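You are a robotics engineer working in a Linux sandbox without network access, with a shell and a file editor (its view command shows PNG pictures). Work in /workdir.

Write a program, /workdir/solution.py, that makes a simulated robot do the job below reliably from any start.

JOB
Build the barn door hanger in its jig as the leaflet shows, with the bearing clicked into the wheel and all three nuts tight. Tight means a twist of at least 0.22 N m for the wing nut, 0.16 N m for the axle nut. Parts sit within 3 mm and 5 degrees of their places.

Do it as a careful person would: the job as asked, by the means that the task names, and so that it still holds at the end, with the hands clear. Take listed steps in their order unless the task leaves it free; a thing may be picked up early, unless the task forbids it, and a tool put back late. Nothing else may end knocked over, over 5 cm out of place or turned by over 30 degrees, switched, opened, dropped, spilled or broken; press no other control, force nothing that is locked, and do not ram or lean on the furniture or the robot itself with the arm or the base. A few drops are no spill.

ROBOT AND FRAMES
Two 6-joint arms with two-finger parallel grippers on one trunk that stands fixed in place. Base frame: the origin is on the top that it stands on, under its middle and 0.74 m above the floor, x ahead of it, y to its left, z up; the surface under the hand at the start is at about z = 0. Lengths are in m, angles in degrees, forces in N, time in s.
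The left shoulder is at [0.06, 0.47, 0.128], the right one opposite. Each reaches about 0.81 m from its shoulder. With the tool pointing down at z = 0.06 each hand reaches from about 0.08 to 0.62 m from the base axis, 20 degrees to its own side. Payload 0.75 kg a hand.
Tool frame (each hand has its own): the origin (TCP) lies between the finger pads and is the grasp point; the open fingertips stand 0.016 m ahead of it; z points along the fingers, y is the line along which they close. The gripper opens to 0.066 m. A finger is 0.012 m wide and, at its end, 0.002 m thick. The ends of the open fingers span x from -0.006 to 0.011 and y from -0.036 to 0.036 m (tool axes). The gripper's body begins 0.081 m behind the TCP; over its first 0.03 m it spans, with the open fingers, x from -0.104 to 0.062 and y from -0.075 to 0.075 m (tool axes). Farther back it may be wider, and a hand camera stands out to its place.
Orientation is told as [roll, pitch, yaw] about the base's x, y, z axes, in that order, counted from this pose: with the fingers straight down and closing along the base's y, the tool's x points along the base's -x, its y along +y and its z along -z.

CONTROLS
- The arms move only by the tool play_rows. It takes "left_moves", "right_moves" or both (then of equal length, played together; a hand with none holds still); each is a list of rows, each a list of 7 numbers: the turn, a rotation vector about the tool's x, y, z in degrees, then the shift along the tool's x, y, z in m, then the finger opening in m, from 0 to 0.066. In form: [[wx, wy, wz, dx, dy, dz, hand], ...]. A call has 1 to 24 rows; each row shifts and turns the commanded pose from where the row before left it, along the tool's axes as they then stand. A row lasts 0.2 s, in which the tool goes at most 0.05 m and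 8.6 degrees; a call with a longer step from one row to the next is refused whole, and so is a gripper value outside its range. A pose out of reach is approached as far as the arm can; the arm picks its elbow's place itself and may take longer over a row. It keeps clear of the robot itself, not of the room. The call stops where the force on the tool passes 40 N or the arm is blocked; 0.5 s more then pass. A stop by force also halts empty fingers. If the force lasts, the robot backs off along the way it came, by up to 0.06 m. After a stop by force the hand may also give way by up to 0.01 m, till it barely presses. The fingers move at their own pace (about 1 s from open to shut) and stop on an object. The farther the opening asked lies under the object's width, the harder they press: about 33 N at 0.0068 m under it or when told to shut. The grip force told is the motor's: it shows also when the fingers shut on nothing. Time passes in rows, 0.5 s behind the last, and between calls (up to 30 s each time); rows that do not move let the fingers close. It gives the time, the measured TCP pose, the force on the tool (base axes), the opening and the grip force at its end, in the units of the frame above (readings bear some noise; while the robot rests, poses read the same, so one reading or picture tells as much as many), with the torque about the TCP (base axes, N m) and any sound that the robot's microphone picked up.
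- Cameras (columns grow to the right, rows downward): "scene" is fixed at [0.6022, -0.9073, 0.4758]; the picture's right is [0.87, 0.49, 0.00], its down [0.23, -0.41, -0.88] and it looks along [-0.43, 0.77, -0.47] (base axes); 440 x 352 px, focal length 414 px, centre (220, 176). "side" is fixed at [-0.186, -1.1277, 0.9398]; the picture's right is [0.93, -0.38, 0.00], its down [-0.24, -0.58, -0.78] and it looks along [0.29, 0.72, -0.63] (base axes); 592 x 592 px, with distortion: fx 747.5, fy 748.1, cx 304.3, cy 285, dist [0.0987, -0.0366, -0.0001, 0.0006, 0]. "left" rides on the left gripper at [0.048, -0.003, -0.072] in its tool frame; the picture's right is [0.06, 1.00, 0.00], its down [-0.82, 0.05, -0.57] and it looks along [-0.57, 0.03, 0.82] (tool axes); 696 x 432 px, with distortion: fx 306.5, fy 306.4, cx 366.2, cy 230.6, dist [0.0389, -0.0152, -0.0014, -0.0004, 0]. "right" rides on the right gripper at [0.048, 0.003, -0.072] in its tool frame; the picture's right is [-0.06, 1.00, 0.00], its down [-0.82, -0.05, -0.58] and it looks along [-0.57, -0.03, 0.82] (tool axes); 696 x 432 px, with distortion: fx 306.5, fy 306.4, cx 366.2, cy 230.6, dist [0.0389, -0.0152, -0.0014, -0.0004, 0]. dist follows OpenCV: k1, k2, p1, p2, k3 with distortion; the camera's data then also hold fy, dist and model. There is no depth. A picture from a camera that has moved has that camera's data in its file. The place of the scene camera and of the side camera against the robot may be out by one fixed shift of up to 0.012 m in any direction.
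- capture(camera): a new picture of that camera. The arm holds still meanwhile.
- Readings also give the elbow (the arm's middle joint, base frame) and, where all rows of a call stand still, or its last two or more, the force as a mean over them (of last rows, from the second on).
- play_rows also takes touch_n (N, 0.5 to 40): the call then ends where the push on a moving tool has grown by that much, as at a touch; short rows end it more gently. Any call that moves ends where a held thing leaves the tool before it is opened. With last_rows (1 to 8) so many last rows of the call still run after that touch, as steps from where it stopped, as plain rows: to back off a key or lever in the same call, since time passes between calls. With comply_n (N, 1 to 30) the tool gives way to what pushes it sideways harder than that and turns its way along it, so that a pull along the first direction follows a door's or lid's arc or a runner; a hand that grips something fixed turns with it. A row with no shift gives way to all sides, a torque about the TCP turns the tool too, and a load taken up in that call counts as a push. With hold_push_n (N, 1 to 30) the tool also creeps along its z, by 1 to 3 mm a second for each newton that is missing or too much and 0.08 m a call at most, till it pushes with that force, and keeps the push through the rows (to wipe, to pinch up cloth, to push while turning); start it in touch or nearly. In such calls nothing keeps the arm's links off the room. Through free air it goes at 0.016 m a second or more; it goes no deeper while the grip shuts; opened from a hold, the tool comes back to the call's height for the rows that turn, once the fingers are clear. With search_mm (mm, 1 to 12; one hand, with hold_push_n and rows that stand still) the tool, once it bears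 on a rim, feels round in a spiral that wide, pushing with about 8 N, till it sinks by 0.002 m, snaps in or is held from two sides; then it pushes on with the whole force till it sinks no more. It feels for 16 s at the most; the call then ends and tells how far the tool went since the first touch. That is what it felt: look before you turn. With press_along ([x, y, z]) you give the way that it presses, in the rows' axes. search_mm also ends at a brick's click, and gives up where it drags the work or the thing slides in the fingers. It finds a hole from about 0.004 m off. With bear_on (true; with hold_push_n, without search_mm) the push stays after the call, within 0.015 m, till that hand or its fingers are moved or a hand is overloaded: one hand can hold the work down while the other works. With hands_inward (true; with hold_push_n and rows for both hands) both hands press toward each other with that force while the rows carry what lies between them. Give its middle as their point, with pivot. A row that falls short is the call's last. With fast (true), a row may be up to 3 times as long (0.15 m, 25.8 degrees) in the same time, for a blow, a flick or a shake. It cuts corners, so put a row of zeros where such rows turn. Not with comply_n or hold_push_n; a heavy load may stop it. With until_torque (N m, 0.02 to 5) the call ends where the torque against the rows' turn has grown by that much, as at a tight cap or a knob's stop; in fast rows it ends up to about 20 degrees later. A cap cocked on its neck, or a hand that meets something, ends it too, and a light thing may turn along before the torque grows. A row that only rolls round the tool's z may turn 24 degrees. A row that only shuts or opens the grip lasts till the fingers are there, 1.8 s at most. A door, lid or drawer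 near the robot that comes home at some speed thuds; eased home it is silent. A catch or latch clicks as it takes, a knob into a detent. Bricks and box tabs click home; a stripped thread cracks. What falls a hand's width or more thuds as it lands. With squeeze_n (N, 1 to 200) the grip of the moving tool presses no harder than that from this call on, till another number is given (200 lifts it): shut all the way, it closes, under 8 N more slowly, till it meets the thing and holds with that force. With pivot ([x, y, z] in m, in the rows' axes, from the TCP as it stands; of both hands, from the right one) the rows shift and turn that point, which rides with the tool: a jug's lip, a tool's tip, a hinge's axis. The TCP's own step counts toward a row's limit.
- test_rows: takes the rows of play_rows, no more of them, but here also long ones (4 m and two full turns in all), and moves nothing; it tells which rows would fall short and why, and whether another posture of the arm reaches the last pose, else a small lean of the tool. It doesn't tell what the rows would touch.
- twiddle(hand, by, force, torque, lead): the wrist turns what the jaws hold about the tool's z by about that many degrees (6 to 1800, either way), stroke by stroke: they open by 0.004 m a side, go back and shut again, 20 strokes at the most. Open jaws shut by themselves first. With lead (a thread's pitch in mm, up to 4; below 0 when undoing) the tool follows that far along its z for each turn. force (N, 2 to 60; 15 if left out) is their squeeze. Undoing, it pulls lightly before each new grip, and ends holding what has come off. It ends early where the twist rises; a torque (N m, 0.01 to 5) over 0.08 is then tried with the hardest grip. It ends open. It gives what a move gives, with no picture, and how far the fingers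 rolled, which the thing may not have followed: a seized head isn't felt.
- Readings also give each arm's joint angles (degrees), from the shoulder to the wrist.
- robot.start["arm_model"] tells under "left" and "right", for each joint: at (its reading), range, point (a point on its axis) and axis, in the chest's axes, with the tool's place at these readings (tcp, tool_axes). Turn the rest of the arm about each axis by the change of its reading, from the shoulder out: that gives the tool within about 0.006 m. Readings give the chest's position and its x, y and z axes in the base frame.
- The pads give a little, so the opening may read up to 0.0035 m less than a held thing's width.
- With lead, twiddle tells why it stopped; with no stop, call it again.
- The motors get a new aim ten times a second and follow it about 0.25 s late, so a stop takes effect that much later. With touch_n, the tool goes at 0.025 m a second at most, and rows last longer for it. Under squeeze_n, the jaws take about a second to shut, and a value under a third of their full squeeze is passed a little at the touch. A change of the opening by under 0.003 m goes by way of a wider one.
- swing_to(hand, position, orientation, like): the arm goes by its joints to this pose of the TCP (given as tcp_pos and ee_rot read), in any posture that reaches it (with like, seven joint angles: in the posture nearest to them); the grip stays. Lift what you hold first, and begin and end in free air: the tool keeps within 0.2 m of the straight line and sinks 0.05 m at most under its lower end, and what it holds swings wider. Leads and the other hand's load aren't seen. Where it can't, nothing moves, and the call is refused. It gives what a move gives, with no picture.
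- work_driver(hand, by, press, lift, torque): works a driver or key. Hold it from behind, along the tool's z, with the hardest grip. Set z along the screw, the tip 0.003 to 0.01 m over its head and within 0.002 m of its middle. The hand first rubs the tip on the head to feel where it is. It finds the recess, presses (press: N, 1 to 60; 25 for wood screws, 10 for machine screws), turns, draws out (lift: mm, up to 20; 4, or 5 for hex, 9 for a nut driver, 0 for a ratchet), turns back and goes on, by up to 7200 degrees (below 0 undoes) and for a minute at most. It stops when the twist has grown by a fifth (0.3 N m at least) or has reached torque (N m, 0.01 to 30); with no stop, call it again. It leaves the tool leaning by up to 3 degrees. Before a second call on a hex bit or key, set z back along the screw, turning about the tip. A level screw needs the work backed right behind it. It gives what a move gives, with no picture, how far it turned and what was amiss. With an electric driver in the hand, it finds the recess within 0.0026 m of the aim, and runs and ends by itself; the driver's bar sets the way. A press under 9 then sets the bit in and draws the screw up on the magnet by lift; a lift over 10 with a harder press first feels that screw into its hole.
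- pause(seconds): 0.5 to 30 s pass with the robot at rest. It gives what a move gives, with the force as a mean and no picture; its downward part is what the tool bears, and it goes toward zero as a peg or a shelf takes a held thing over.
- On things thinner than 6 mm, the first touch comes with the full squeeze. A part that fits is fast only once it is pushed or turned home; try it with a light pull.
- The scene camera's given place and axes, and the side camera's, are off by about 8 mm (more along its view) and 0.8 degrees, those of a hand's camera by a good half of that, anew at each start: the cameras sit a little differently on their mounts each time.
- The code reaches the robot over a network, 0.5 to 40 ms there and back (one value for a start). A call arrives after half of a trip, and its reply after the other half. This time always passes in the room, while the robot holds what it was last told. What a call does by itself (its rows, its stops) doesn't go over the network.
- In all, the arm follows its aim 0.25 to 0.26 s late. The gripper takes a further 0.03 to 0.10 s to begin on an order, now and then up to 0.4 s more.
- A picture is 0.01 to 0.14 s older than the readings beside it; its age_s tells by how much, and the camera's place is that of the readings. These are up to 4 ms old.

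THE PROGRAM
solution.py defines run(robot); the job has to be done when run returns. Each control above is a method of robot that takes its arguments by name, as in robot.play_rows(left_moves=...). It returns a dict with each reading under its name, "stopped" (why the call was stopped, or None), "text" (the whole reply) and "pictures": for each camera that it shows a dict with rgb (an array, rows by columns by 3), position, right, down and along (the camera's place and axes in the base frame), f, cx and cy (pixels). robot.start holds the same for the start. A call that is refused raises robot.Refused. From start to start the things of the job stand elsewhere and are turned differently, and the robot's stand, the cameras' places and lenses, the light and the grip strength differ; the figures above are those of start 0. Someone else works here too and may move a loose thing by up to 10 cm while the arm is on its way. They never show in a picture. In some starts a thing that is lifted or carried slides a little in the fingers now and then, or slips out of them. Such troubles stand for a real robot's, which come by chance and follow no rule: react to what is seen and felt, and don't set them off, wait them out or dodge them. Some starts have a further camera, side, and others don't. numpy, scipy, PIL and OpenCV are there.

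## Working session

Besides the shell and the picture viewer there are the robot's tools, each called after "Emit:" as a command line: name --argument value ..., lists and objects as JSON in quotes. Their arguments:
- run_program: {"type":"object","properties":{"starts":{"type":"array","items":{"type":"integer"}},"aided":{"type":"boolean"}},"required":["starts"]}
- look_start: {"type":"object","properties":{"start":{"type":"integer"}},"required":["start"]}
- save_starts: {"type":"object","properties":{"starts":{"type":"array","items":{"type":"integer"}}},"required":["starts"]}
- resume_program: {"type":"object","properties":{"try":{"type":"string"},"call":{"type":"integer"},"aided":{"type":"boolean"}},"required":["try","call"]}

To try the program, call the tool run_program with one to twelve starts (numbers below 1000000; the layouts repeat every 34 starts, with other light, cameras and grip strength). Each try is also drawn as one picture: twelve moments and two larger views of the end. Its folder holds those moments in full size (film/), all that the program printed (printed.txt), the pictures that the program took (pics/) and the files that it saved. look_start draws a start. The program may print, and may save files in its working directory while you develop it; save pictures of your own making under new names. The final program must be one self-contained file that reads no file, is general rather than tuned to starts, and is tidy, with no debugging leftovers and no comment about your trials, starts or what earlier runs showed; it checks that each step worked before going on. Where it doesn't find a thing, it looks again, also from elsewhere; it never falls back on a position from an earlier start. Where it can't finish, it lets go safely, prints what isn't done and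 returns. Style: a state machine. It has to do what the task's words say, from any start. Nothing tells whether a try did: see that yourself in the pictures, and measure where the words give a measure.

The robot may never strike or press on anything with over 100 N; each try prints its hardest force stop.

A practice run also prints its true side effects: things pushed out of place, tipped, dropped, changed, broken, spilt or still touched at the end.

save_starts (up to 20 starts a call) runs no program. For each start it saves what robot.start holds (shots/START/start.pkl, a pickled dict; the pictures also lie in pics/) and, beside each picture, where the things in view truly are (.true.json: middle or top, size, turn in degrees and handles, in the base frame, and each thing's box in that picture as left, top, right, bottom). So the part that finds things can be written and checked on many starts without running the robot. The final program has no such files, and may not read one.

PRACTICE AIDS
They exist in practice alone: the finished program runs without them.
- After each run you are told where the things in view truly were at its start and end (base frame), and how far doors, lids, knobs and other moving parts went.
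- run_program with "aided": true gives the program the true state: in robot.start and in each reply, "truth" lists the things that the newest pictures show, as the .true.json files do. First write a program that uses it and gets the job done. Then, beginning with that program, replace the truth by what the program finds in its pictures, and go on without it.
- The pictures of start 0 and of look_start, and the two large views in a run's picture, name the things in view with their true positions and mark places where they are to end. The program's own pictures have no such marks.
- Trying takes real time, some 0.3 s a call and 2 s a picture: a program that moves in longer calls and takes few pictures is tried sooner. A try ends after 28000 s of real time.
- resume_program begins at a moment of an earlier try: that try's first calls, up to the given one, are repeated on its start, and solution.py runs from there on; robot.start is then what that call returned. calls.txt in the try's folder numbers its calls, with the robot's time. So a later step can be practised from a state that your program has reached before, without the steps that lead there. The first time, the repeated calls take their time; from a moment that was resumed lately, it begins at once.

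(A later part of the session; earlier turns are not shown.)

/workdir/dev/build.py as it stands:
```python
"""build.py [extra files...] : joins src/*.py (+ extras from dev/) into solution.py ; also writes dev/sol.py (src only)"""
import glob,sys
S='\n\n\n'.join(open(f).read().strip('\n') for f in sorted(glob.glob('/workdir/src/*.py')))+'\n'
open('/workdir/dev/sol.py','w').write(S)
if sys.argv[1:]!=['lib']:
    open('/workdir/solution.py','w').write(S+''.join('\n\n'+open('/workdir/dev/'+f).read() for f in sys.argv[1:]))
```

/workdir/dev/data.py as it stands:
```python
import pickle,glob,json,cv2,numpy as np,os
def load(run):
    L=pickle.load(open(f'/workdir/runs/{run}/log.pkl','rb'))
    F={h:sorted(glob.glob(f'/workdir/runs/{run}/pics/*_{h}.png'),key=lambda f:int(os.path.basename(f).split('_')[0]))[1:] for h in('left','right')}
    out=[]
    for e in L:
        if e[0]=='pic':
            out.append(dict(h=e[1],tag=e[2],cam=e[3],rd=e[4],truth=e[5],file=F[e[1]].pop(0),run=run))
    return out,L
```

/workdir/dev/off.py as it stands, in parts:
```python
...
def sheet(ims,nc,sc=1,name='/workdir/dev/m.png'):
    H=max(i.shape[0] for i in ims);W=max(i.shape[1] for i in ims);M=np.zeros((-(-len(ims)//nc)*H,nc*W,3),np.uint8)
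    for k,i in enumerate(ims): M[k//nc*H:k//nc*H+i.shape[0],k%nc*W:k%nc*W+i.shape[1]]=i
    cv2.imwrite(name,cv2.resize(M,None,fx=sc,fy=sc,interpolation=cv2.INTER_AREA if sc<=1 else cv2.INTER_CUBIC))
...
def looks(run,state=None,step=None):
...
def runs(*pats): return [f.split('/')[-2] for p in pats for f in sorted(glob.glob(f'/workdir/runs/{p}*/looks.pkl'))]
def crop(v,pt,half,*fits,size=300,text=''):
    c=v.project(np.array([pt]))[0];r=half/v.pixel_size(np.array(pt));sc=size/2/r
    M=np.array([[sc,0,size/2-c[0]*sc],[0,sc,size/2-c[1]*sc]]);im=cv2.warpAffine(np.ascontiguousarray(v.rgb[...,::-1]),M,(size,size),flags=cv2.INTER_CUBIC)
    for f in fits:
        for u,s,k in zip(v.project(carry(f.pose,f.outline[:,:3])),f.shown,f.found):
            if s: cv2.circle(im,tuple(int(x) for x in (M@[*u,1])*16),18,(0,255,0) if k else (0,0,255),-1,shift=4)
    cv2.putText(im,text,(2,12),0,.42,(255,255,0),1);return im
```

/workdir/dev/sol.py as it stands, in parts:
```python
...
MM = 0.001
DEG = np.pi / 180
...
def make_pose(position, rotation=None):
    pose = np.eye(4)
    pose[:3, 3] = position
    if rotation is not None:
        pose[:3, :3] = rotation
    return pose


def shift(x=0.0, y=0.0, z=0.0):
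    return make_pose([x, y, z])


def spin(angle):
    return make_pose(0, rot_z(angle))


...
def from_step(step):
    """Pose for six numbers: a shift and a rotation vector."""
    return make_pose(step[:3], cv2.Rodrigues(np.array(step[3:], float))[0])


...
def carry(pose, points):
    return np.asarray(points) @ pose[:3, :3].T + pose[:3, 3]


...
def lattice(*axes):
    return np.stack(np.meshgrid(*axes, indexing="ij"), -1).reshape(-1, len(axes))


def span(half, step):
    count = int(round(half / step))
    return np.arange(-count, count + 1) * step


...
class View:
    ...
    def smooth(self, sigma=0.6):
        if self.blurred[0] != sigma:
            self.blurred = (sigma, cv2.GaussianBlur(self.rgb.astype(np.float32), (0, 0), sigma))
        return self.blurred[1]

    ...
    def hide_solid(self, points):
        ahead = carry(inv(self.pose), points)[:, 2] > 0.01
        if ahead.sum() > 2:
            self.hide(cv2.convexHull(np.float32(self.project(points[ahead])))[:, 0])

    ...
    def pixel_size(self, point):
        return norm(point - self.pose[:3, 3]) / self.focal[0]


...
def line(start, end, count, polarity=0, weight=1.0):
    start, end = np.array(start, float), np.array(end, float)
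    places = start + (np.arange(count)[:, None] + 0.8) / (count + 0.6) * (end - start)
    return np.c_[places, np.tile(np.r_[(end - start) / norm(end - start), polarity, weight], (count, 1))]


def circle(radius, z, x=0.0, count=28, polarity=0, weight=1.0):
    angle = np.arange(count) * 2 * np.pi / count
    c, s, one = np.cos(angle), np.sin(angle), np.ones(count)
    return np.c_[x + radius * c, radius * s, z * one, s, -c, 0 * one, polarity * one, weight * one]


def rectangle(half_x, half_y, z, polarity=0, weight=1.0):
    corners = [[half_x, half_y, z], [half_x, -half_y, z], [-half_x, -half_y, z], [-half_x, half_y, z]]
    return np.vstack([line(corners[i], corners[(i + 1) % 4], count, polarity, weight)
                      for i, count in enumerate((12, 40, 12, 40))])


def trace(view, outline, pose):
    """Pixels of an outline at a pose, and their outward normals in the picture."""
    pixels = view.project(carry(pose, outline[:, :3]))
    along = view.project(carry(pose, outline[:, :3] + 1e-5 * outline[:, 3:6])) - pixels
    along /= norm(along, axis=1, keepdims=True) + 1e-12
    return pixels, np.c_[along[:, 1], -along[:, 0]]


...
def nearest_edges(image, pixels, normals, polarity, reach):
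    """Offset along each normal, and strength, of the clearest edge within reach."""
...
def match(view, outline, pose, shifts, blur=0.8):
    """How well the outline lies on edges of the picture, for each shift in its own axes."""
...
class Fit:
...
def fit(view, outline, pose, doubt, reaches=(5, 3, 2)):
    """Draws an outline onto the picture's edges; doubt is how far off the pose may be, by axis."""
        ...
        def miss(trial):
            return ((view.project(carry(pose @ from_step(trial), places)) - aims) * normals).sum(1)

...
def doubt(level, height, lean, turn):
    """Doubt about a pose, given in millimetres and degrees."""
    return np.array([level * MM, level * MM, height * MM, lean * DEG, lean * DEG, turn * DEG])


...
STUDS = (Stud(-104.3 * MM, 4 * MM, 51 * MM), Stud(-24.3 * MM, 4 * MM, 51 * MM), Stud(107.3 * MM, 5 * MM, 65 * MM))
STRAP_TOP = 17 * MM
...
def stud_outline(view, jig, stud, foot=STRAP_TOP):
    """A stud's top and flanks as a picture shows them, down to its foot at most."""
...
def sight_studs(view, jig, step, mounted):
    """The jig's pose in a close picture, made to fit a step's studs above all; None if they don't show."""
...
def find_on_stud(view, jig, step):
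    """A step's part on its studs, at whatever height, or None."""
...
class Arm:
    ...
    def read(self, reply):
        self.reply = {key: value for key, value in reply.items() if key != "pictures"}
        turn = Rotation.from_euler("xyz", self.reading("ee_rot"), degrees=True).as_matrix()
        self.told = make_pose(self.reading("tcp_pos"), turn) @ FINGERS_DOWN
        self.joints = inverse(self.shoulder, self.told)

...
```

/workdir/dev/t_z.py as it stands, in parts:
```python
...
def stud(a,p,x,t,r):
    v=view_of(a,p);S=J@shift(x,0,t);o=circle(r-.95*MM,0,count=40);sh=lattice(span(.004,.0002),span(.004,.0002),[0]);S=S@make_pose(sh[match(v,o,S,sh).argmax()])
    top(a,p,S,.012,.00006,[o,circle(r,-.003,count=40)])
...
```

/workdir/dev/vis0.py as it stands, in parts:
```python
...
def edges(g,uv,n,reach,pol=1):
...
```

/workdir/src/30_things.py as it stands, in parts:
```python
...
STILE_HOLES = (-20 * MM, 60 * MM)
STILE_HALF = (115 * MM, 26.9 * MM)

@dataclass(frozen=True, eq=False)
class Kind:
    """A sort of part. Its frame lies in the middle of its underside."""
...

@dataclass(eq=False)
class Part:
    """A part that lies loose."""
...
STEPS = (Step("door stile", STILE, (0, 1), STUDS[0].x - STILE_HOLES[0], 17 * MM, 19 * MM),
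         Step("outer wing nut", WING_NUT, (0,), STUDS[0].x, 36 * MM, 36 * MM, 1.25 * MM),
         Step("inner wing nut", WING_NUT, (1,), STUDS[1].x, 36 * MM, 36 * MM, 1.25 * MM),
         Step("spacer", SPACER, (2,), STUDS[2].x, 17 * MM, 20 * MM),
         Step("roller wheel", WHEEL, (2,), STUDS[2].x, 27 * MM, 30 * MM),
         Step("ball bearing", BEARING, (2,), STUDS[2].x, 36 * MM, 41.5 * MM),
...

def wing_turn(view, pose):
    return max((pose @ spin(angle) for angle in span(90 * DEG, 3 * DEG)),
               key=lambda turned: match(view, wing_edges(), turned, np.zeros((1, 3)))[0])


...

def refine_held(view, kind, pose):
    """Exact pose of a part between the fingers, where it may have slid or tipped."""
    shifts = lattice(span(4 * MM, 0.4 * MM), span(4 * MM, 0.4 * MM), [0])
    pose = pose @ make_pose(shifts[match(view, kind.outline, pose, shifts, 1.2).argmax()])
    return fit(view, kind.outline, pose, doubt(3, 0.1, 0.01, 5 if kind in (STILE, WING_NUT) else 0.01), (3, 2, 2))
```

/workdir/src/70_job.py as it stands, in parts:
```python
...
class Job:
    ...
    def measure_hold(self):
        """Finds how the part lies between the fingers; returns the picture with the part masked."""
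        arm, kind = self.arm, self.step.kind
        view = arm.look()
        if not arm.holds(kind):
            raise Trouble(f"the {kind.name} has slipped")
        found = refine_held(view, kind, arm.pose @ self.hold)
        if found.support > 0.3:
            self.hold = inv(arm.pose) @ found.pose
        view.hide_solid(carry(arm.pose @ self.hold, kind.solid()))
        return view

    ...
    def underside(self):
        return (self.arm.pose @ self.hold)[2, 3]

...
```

View /workdir/dev/m.png

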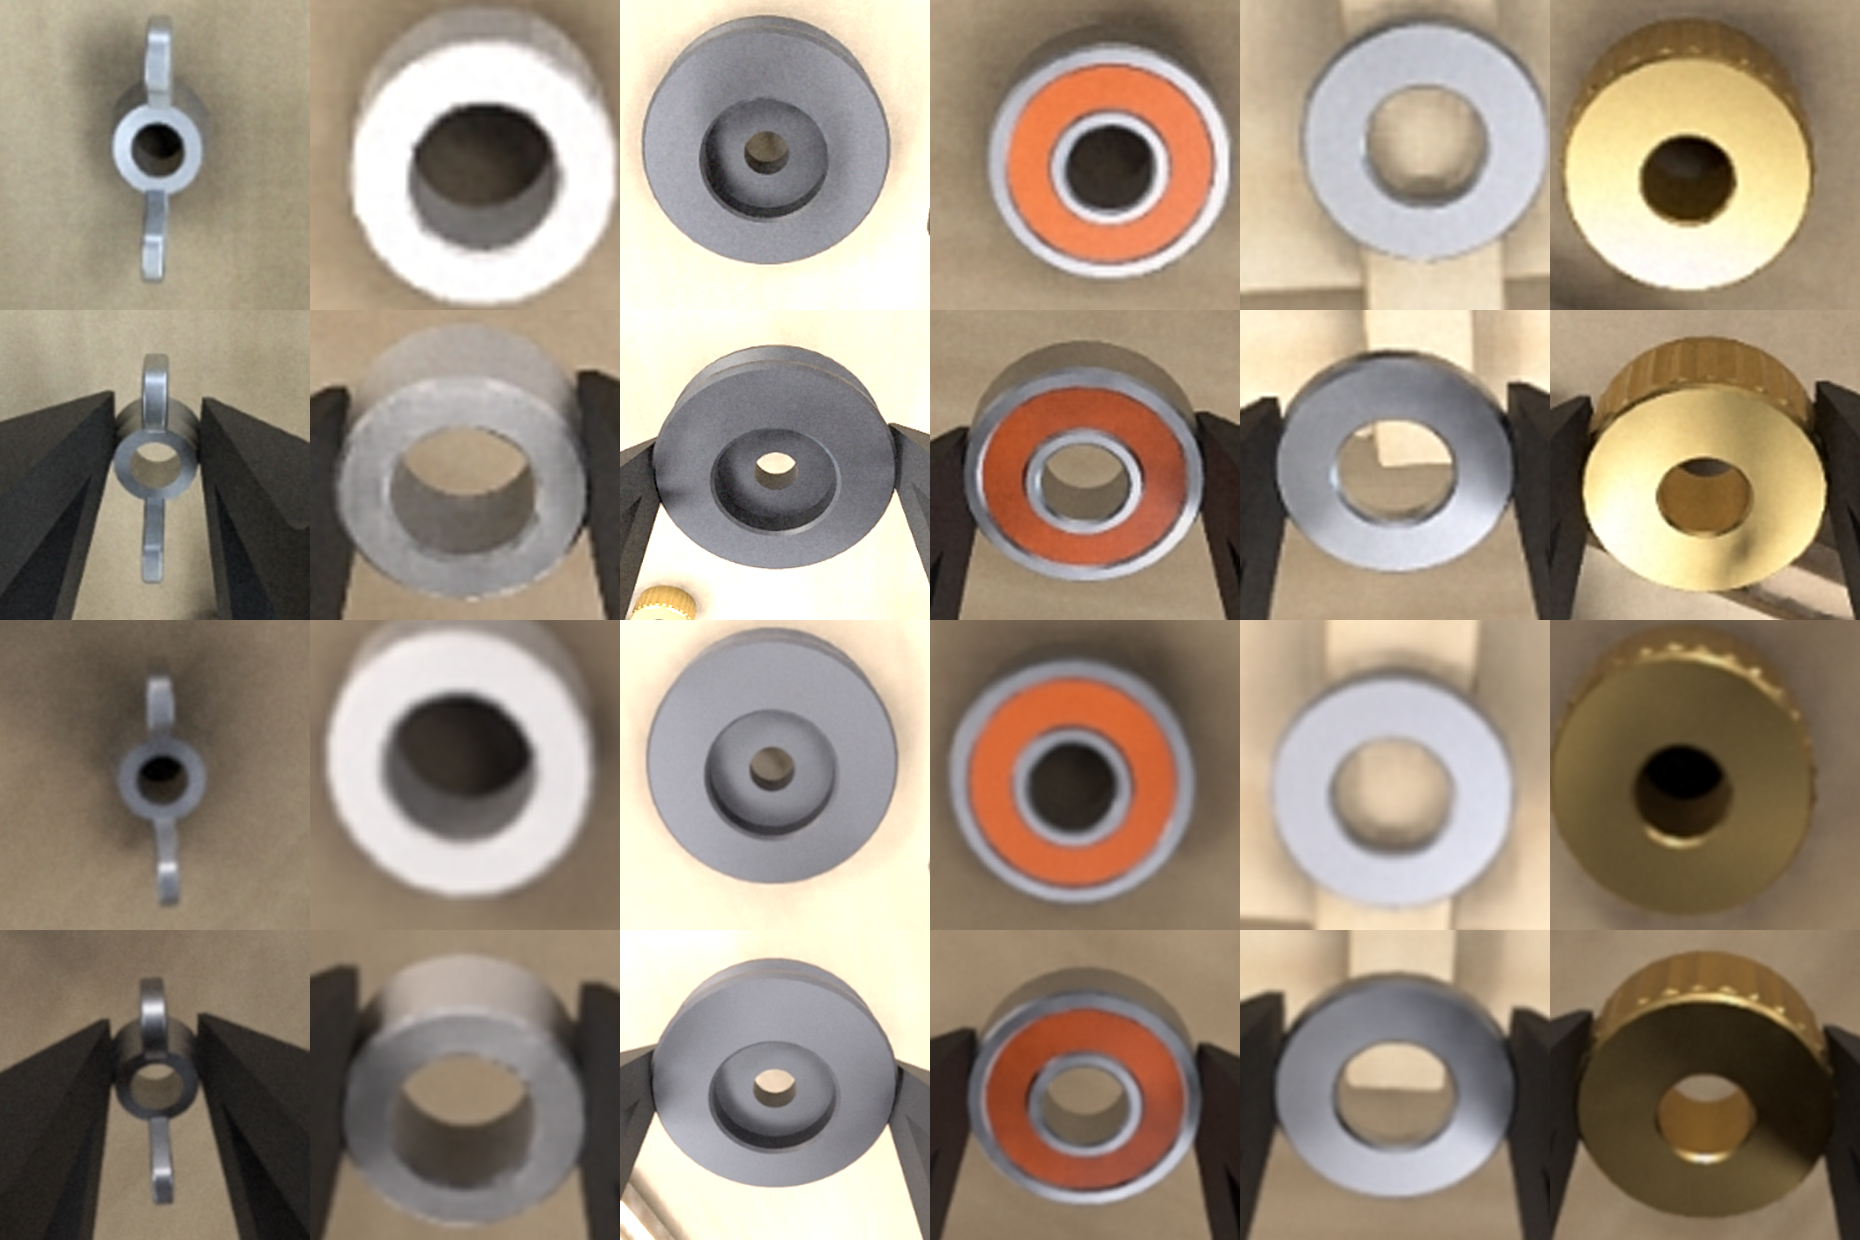

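```bash
cd /workdir && python3 - <<'E'
s=open('src/30_things.py').read()
a=s.index('@dataclass(frozen=True, eq=False)\nclass Kind');b=s.index('@dataclass(eq=False)\nclass Part')
s=s[:a]+'''def rims(*circles):
    """Outline of circles round the z axis, each given as radius and height in millimetres."""
    return np.vstack([circle(r * MM, z * MM, count=int(24 + 1.5 * r)) for r, z in circles])


def unhidden(outline, eye, tubes):
    """The points of an outline that an eye sees past tubes (inner and outer radius, bottom, top, in millimetres)."""
    places = outline[:, :3]
    rays = (eye - places) / (eye[2] - places[:, 2:])
    probes = places[:, None] / MM + rays[:, None] * np.arange(0.25, 50, 0.5)[:, None]
    radius, z = norm(probes[..., :2], axis=-1), probes[..., 2]
    hidden = np.zeros(len(outline), bool)
    for inner, outer, bottom, top in tubes:
        hidden |= ((inner < radius) & (radius < outer) & (bottom < z) & (z < top)).any(1)
    return outline[~hidden]


def wing_edges():
    return np.vstack([line([end * 12.5 * MM, side * 1.5 * MM, 19.3 * MM],
                           [end * 18 * MM, side * 1.5 * MM, 19.3 * MM], 6, weight=0.5)
                      for end in (-1, 1) for side in (-1, 1)])


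@dataclass(frozen=True, eq=False)
class Kind:
    """A sort of part. Its frame lies in the middle of its underside."""
    name: str
    radius: float
    height: float
    width: float            # between the fingers
    tip: float              # height of the fingertips when they hold it
    ahead: float            # where its middle lies along the tool's x when it is held
    edges: np.ndarray
    tubes: tuple = ()

    @property
    def half(self):
        """Half the length and width of what it covers."""
        return STILE_HALF if self is STILE else (self.radius, self.width / 2)

    def outline(self, view, pose, others=()):
        """The edges that a picture shows of the part at a pose, with other tubes on the same axis."""
        return unhidden(self.edges, carry(inv(pose), view.pose[:3, 3]), self.tubes + others)

    def solid(self):
        """Points whose hull encloses the part."""
        if self is STILE:
            return lattice(span(STILE_HALF[0], 11.5 * MM), [-STILE_HALF[1], STILE_HALF[1]], [0, self.height])
        body = rims(*[(outer, z) for _, outer, *ends in self.tubes for z in ends])[:, :3]
        return np.vstack([body, lattice([-self.radius, self.radius], [-2 * MM, 2 * MM], [self.height / 2, self.height])])


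STILE = Kind("door stile", 118 * MM, 19 * MM, 54 * MM, 4 * MM, 3 * MM,
             np.vstack([rectangle(*STILE_HALF, 19 * MM, weight=0.5)]
                       + [circle(4.85 * MM, 19 * MM, x, polarity=1) for x in STILE_HOLES]))
WING_NUT = Kind("wing nut", 19.5 * MM, 20 * MM, 15.5 * MM, 3 * MM, 1 * MM,
                np.vstack([rims((4.2, 10), (7.3, 10), (4.2, 0), (7.3, 0)), wing_edges()]), ((4.2, 7.3, 0, 10),))
SPACER = Kind("spacer", 9 * MM, 10 * MM, 18 * MM, 3 * MM, 3 * MM,
              rims((5.3, 10), (9.3, 10), (5.3, 0), (9.3, 0)), ((5.3, 9.3, 0, 10),))
WHEEL = Kind("roller wheel", 30 * MM, 16 * MM, 60 * MM, 2 * MM, 3 * MM,
             rims((15.5, 16), (30, 16), (30, 0), (5.7, 9), (5.7, 0)), ((5.7, 30, 0, 9), (15.5, 30, 9, 16)))
BEARING = Kind("ball bearing", 15 * MM, 9 * MM, 30 * MM, 4 * MM, 3 * MM,
               rims((5.4, 9), (7.4, 9), (12.95, 9), (15, 9), (5.4, 0), (15, 0)), ((5.4, 15, 0, 9),))
WASHER = Kind("washer", 11 * MM, 3 * MM, 22 * MM, -1.5 * MM, 3 * MM,
              rims((5.5, 3), (11, 3), (5.5, 0), (11, 0)), ((5.5, 11, 0, 3),))
AXLE_NUT = Kind("axle nut", 14.7 * MM, 14 * MM, 29.5 * MM, 3 * MM, 1 * MM,
                rims((5.4, 14), (14.5, 14), (5.4, 0), (14.7, 0)), ((5.4, 14.5, 0, 14),))
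KINDS = (STILE, WING_NUT, SPACER, WHEEL, BEARING, WASHER, AXLE_NUT)


'''+s[b:]
a=s.index('def wing_turn')
s=s[:a]+'''def wing_turn(view, pose, within=90 * DEG):
    return max((pose @ spin(angle) for angle in span(within, 2 * DEG)),
               key=lambda turned: match(view, wing_edges(), turned, np.zeros((1, 3)))[0])


def refine(view, kind, pose, search=6 * MM):
    """Exact pose of a part that lies level near the given pose."""
    size = view.pixel_size(pose[:3, 3])
    for reach, step in ((search, max(size, search / 14)), (3 * size, size / 2)):
        shifts = lattice(span(reach, step), span(reach, step), [0])
        turns = [pose @ spin(a) for a in (span(4 * DEG, 0.5 * DEG) if kind is STILE else [0])]
        outline = kind.outline(view, pose)
        scores = np.array([match(view, outline, turned, shifts, max(0.8, 0.7 * step / size)) for turned in turns])
        turn, best = np.unravel_index(scores.argmax(), scores.shape)
        pose = turns[turn] @ make_pose(shifts[best])
        if kind is WING_NUT:
            pose = wing_turn(view, pose)
    return fit(view, kind.outline(view, pose), pose, doubt(3, 1, 0.1, 3 if kind in (STILE, WING_NUT) else 0.01), (2, 2))


def refine_held(view, kind, pose):
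    """Exact pose of a part between the fingers, where it may have slid."""
    shifts = lattice(span(5 * MM, 0.2 * MM), span(1 * MM, 0.2 * MM), [0])
    pose = pose @ make_pose(shifts[match(view, kind.outline(view, pose), pose, shifts).argmax()])
    if kind is WING_NUT:
        pose = wing_turn(view, pose, 30 * DEG)
    return fit(view, kind.outline(view, pose), pose, doubt(3, 0.1, 0.01, 5 if kind in (STILE, WING_NUT) else 0.01), (2, 2))
'''
s=s.replace('''def refine_held(view, kind, pose):
    """Exact pose of a part between the fingers, where it may have slid."""
    shifts = lattice(span(5 * MM, 0.2 * MM), span(1 * MM, 0.2 * MM), [0])
''','''def refine_held(view, kind, tool, hold):
    """Exact pose of a part between the fingers, where it may have slid."""
    pose = tool @ hold
    shifts = lattice(span(5 * MM, 0.2 * MM), span(1 * MM, 0.2 * MM), [0]) @ hold[:3, :3] * [1, 1, 0]
''')
open('src/30_things.py','w').write(s)
s=open('src/70_job.py').read()
s=s.replace("refine_held(view, kind, arm.pose @ self.hold)","refine_held(view, kind, arm.pose, self.hold)")
open('src/70_job.py','w').write(s)
E
cat > dev/t5.py <<'E'
from off import *
import collections
ims=[];D=collections.defaultdict(list)
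RR=runs(*sys.argv[1:])
for st in (1,2,3,4,5,6,7):
  for r in RR:
    k=STEPS[st].kind
    for l,v in looks(r,'approach grasp aim',st):
        if l['state']=='approach':
            f=refine(v,k,l['part'],.016);dz=f.pose[2,3]-l['part'][2,3];f=fit(v,f.outline,f.pose@shift(z=0),doubt(3,.01,.01,.01),(2,))
        else: f=refine_held(v,k,l['tool'],l['hold']);dz=0
        g=fit(v,f.outline,f.pose,doubt(5,5,.01,.01),(2,2,2));dz+=g.pose[2,3]-f.pose[2,3]
        if st!=2: ims.append(crop(v,carry(f.pose,[0,0,k.height/2]),k.radius*1.35,f,size=230,text=f"{r[4:]} {l['n']} {f.support:.2f} dz{dz*1e3:.1f}"))
        if f.support<.3: continue
        px,nm=trace(v,f.outline,f.pose);off,stg=nearest_edges(v.smooth(),px,nm,f.outline[:,6],2.5)
        o=f.outline;rad=norm(o[:,:2],axis=1);o2=o.copy();o2[:,:2]*=(1+1e-4/rad)[:,None];sc=((trace(v,o2,f.pose)[0]-px)*nm).sum(1)/.1
        for key in set(zip(np.round(rad*1e3,2),np.round(o[:,2]*1e3))):
            m=(np.round(rad*1e3,2)==key[0])&(np.round(o[:,2]*1e3)==key[1])&f.shown&(stg>2)
            if m.sum()>5 and key[1]<19: D[(k.name,*map(float,key),l['state']=='approach')].append(np.median(off[m]/sc[m]))
for k in sorted(D):
    if not k[3]: print(k[:3],'held %.2f sd %.2f n%d'%(np.median(D[k]),np.std(D[k]),len(D[k])),'| hover %.2f'%np.median(D.get(k[:3]+(True,),[9])))
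sheet(ims[:48],8)
E
cd dev; python3 t5.py 021
```

```text
('axle nut', 5.4, 14.0) held 0.17 sd 0.10 n3 | hover 0.13
('axle nut', 14.5, 14.0) held 0.08 sd 0.08 n3 | hover 0.02
('axle nut', 14.7, 0.0) held 0.09 sd 0.23 n3 | hover 0.29
('ball bearing', 5.4, 0.0) held 0.34 sd 0.16 n4 | hover 9.00
('ball bearing', 5.4, 9.0) held 0.35 sd 0.09 n4 | hover 0.20
('ball bearing', 7.4, 9.0) held -0.13 sd 0.09 n4 | hover -0.19
('ball bearing', 12.95, 9.0) held 0.09 sd 0.17 n4 | hover 0.06
('ball bearing', 15.0, 0.0) held 0.08 sd 0.19 n4 | hover 0.05
('ball bearing', 15.0, 9.0) held 0.01 sd 0.14 n4 | hover -0.10
('roller wheel', 5.7, 0.0) held 0.13 sd 0.07 n3 | hover 0.51
('roller wheel', 5.7, 9.0) held -0.12 sd 0.13 n3 | hover -0.03
('roller wheel', 15.5, 16.0) held 0.17 sd 0.06 n3 | hover 0.17
('roller wheel', 30.0, 0.0) held -0.13 sd 0.08 n3 | hover -0.08
('roller wheel', 30.0, 16.0) held 0.23 sd 0.13 n3 | hover -0.03
('spacer', 5.3, 0.0) held 0.04 sd 0.04 n2 | hover 0.32
('spacer', 5.3, 10.0) held 0.13 sd 0.03 n4 | hover 0.05
('spacer', 9.3, 0.0) held 0.19 sd 0.20 n4 | hover -0.16
('spacer', 9.3, 10.0) held -0.03 sd 0.14 n4 | hover 0.04
('washer', 5.5, 0.0) held 0.25 sd 0.24 n4 | hover 0.73
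('washer', 5.5, 3.0) held 0.15 sd 0.07 n4 | hover 0.31
('washer', 11.0, 0.0) held 0.09 sd 0.09 n4 | hover -0.58
('washer', 11.0, 3.0) held 0.18 sd 0.08 n4 | hover -0.02
('wing nut', 4.2, 0.0) held 0.12 sd 0.07 n11 | hover 0.01
('wing nut', 4.2, 10.0) held 0.06 sd 0.05 n12 | hover -0.01
('wing nut', 7.3, 10.0) held -0.23 sd 0.11 n12 | hover -0.15
```

View /workdir/dev/m.png

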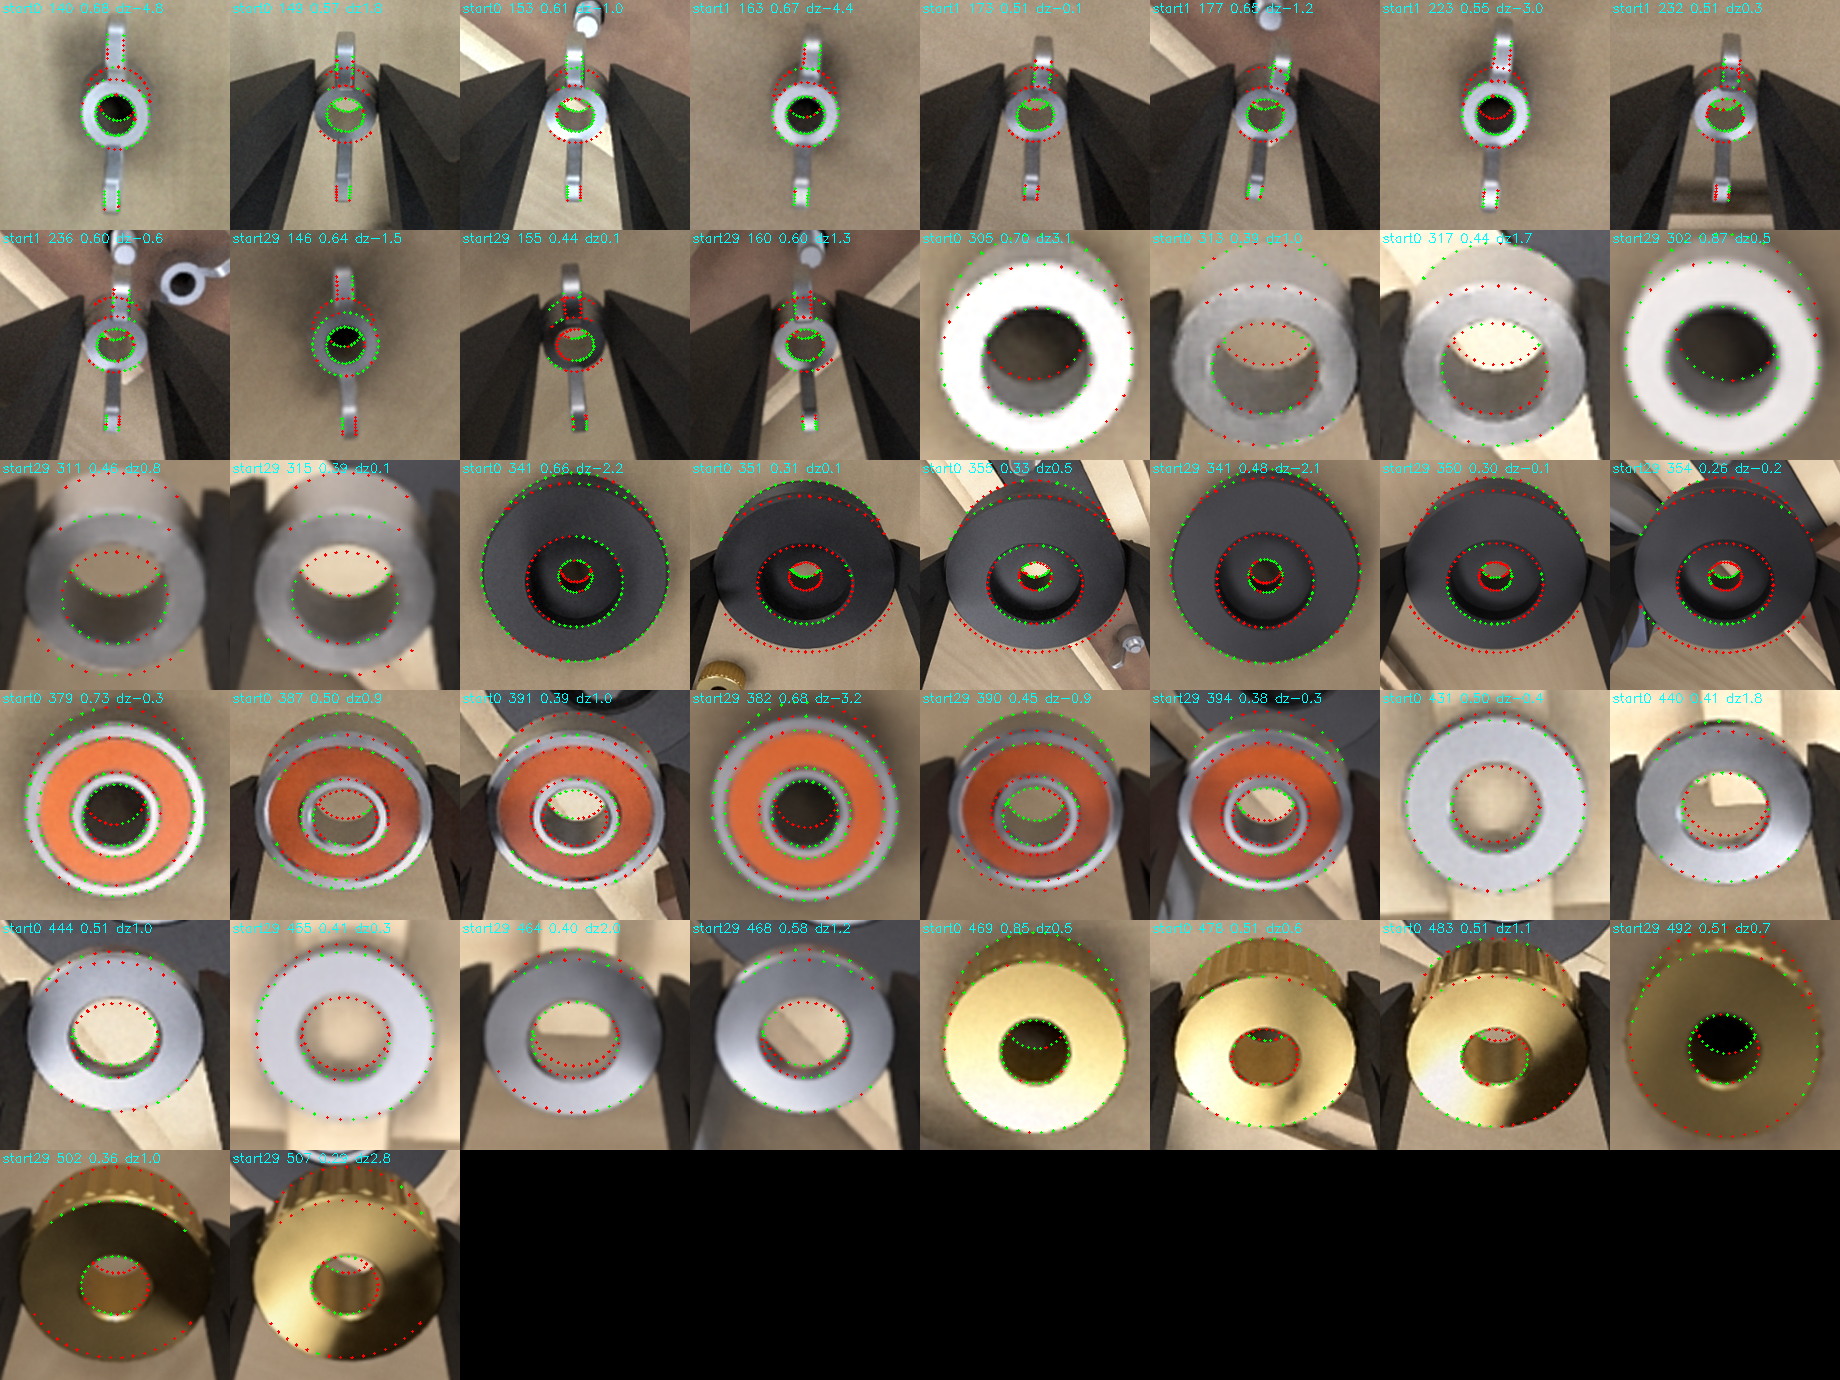

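```bash
cd /workdir && cat > dev/ed.py <<'E'
import glob
class F:
    def __init__(s,p): s.f=glob.glob(f'/workdir/src/{p}*')[0] if p[0].isdigit() else '/workdir/dev/'+p;s.s=open(s.f).read()
    def r(s,a,b,n=1):
        assert s.s.count(a)>=1,('missing',a[:70]);assert n==0 or s.s.count(a)==n,('count',s.s.count(a),a[:70]);s.s=s.s.replace(a,b);return s.w()
    def cut(s,a,b,new):
        i=s.s.index(a);j=s.s.index(b,i+1) if b else len(s.s);s.s=s.s[:i]+new+s.s[j:];return s.w()
    def w(s): open(s.f,'w').write(s.s);return s
E
cd dev && python3 - <<'E'
from ed import F
f=F('30')
f.r("rims((4.2, 10), (7.3, 10), (4.2, 0), (7.3, 0)), wing_edges()]), ((4.2, 7.3, 0, 10),))","rims((4.25, 10), (7.1, 10), (4.25, 0), (7.9, 0)), wing_edges()]), ((4.25, 7.1, 0, 10),))")
f.r("rims((5.3, 10), (9.3, 10), (5.3, 0), (9.3, 0)), ((5.3, 9.3, 0, 10),))","rims((5.4, 10), (9.3, 10), (5.4, 0), (9.3, 0)), ((5.4, 9.3, 0, 10),))")
f.r("rims((15.5, 16), (30, 16), (30, 0), (5.7, 9), (5.7, 0)), ((5.7, 30, 0, 9), (15.5, 30, 9, 16)))","rims((15.6, 16), (29.6, 16), (29.6, 0), (5.7, 9), (5.7, 0)), ((5.7, 29.6, 0, 9), (15.6, 29.6, 9, 16)))")
f.r("rims((5.4, 9), (7.4, 9), (12.95, 9), (15, 9), (5.4, 0), (15, 0)), ((5.4, 15, 0, 9),))","rims((5.65, 9), (7.25, 9), (13, 9), (15, 9), (5.65, 0), (15, 0)), ((5.65, 15, 0, 9),))")
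f.r("rims((5.5, 3), (11, 3), (5.5, 0), (11, 0)), ((5.5, 11, 0, 3),))","rims((5.7, 3), (11, 3), (5.7, 0), (11, 0)), ((5.7, 11, 0, 3),))")
f.r("rims((5.4, 14), (14.5, 14), (5.4, 0), (14.7, 0)), ((5.4, 14.5, 0, 14),))","rims((5.55, 14), (14.5, 14), (5.55, 0), (14.8, 0)), ((5.55, 14.5, 0, 14),))")
f.r('''    top: float

''','''    top: float

    def tubes(self, above=0.0):
        """Its shank and its narrower end, with heights counted from a given one."""
        radius, top = self.radius / MM, (self.top - above) / MM
        return (-1, radius, -99, top - 2.7), (-1, radius - 0.95, top - 2.7, top)

''')
f.cut('def stud_outline','def jig_outline','''def stud_outline(view, jig, stud, foot=STRAP_TOP):
    """A stud's top, foot and flanks as a picture shows them."""
    eye = carry(inv(jig @ shift(stud.x)), view.pose[:3, 3])
    (_, radius, _, shoulder), (_, end, _, top) = stud.tubes()
    far_rim = rims((radius, shoulder))
    far_rim = far_rim[far_rim[:, :2] @ eye[:2] < 0]
    parts = [unhidden(np.vstack([rims((end, top), (radius, foot / MM)), far_rim]), eye, stud.tubes())]
    for side in (-1, 1):
        angle = np.arctan2(eye[1], eye[0]) + side * np.arccos(min(stud.radius / norm(eye[:2]), 1))
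        flank = stud.radius * np.array([np.cos(angle), np.sin(angle)])
        parts.append(line([*flank, shoulder * MM], [*flank, foot], 6))
    return np.vstack(parts) + stud.x * np.eye(8)[0]


''')
f=F('20')
f.r("    return Fit(outline, pose @ from_step(step), information, shown, (trust > 0) & (abs(miss(step)) < 0.8))","    tolerance = max(0.8, 0.4 * MM / view.pixel_size(carry(pose, places.mean(0))))\n    return Fit(outline, pose @ from_step(step), information, shown, (trust > 0) & (abs(miss(step)) < tolerance))")
f=F('40')
f.cut("    outline = np.vstack([stud_outline(view, edges.pose","\n\ndef find_on_stud",'''    foot = max([STRAP_TOP] + [done.seat + done.kind.edges[0, 2] for done in mounted if step.studs[0] in done.studs])
    outline = np.vstack([stud_outline(view, edges.pose, STUDS[i], foot) for i in step.studs])
    shifts = lattice(span(2.4 * MM, 0.2 * MM), span(2.4 * MM, 0.2 * MM), [0])
    scores = match(view, outline, edges.pose, shifts) * (1 - (norm(shifts, axis=1) / (6 * MM))**2)
    studs = fit(view, outline, edges.pose @ make_pose(shifts[scores.argmax()]), doubt(1, 0.05, 0.01, 0.01), (2, 2))
    return studs.pose if studs.support > 0.35 else edges.pose if edges.support > 0.4 else None
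''')
f.cut("    outline = kind.outline[kind.outline",None,'''    play = span(0.6 * MM, 0.3 * MM)
    shifts, best = lattice(play, play, span(2 * MM, 0.5 * MM)), (-1, None, None)
    for height in np.arange(0, step.top - step.seat, 4 * MM):
        pose = seat @ shift(z=height)
        outline = kind.outline(view, pose, STUDS[step.studs[0]].tubes(step.seat + height))
        scores = match(view, outline, pose, shifts)
        best = max(best, (scores.max(), outline, pose @ make_pose(shifts[scores.argmax()])), key=lambda entry: entry[0])
    _, outline, pose = best
    found = fit(view, outline, wing_turn(view, pose) if kind is WING_NUT else pose,
                doubt(0.3, 1, 0.01, 3 if kind is WING_NUT else 0.3), (2, 2))
    return found if found.support > 0.33 else None
''')
E
cat > t6.py <<'E'
from off import *
import sol
FS=[];_f=sol.fit
def ff(*a,**k): f=_f(*a,**k);FS.append(f);return f
sol.fit=ff
ims=[];state=sys.argv[1]
for r in runs(*sys.argv[2:]):
    for l,v in looks(r,state):
        S=STEPS[l['step']];k=S.kind;done=list(STEPS[:l['step']])
        if state=='aim':
            f=refine_held(v,k,l['tool'],l['hold']);v.hide_solid(carry(f.pose,k.solid()))
        else: done+=[S]
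        J=sight_studs(v,l['jig'],S,done);e,s=FS[-2:];d=(inv(e.pose)@s.pose)[:2,3]*1e3;t=f"{r[9:]} {l['n']} {e.support:.1f} {s.support:.2f} {d[0]:.1f},{d[1]:.1f}";F=[s]
        if state=='check':
            find_on_stud(v,J,S);g=FS[-1];F=[g];t=f"{r[9:]} {l['n']} {g.support:.2f} h{((inv(J)@g.pose)[2,3]-S.seat)*1e3:.1f}"
            if l['step']<7:
                find_on_stud(v,J,STEPS[l['step']+1]);t+=f" nx{FS[-1].support:.2f}"
        ims.append(crop(v,carry(e.pose,[STUDS[S.studs[0]].x,0,S.top-.008]),.018 if state=='aim' else .025,*F,size=230,text=t))
sheet(ims[:48],8)
E
python3 t6.py check 021; cp m.png m1.png; python3 t6.py aim 021
```

```text
(no output)
```

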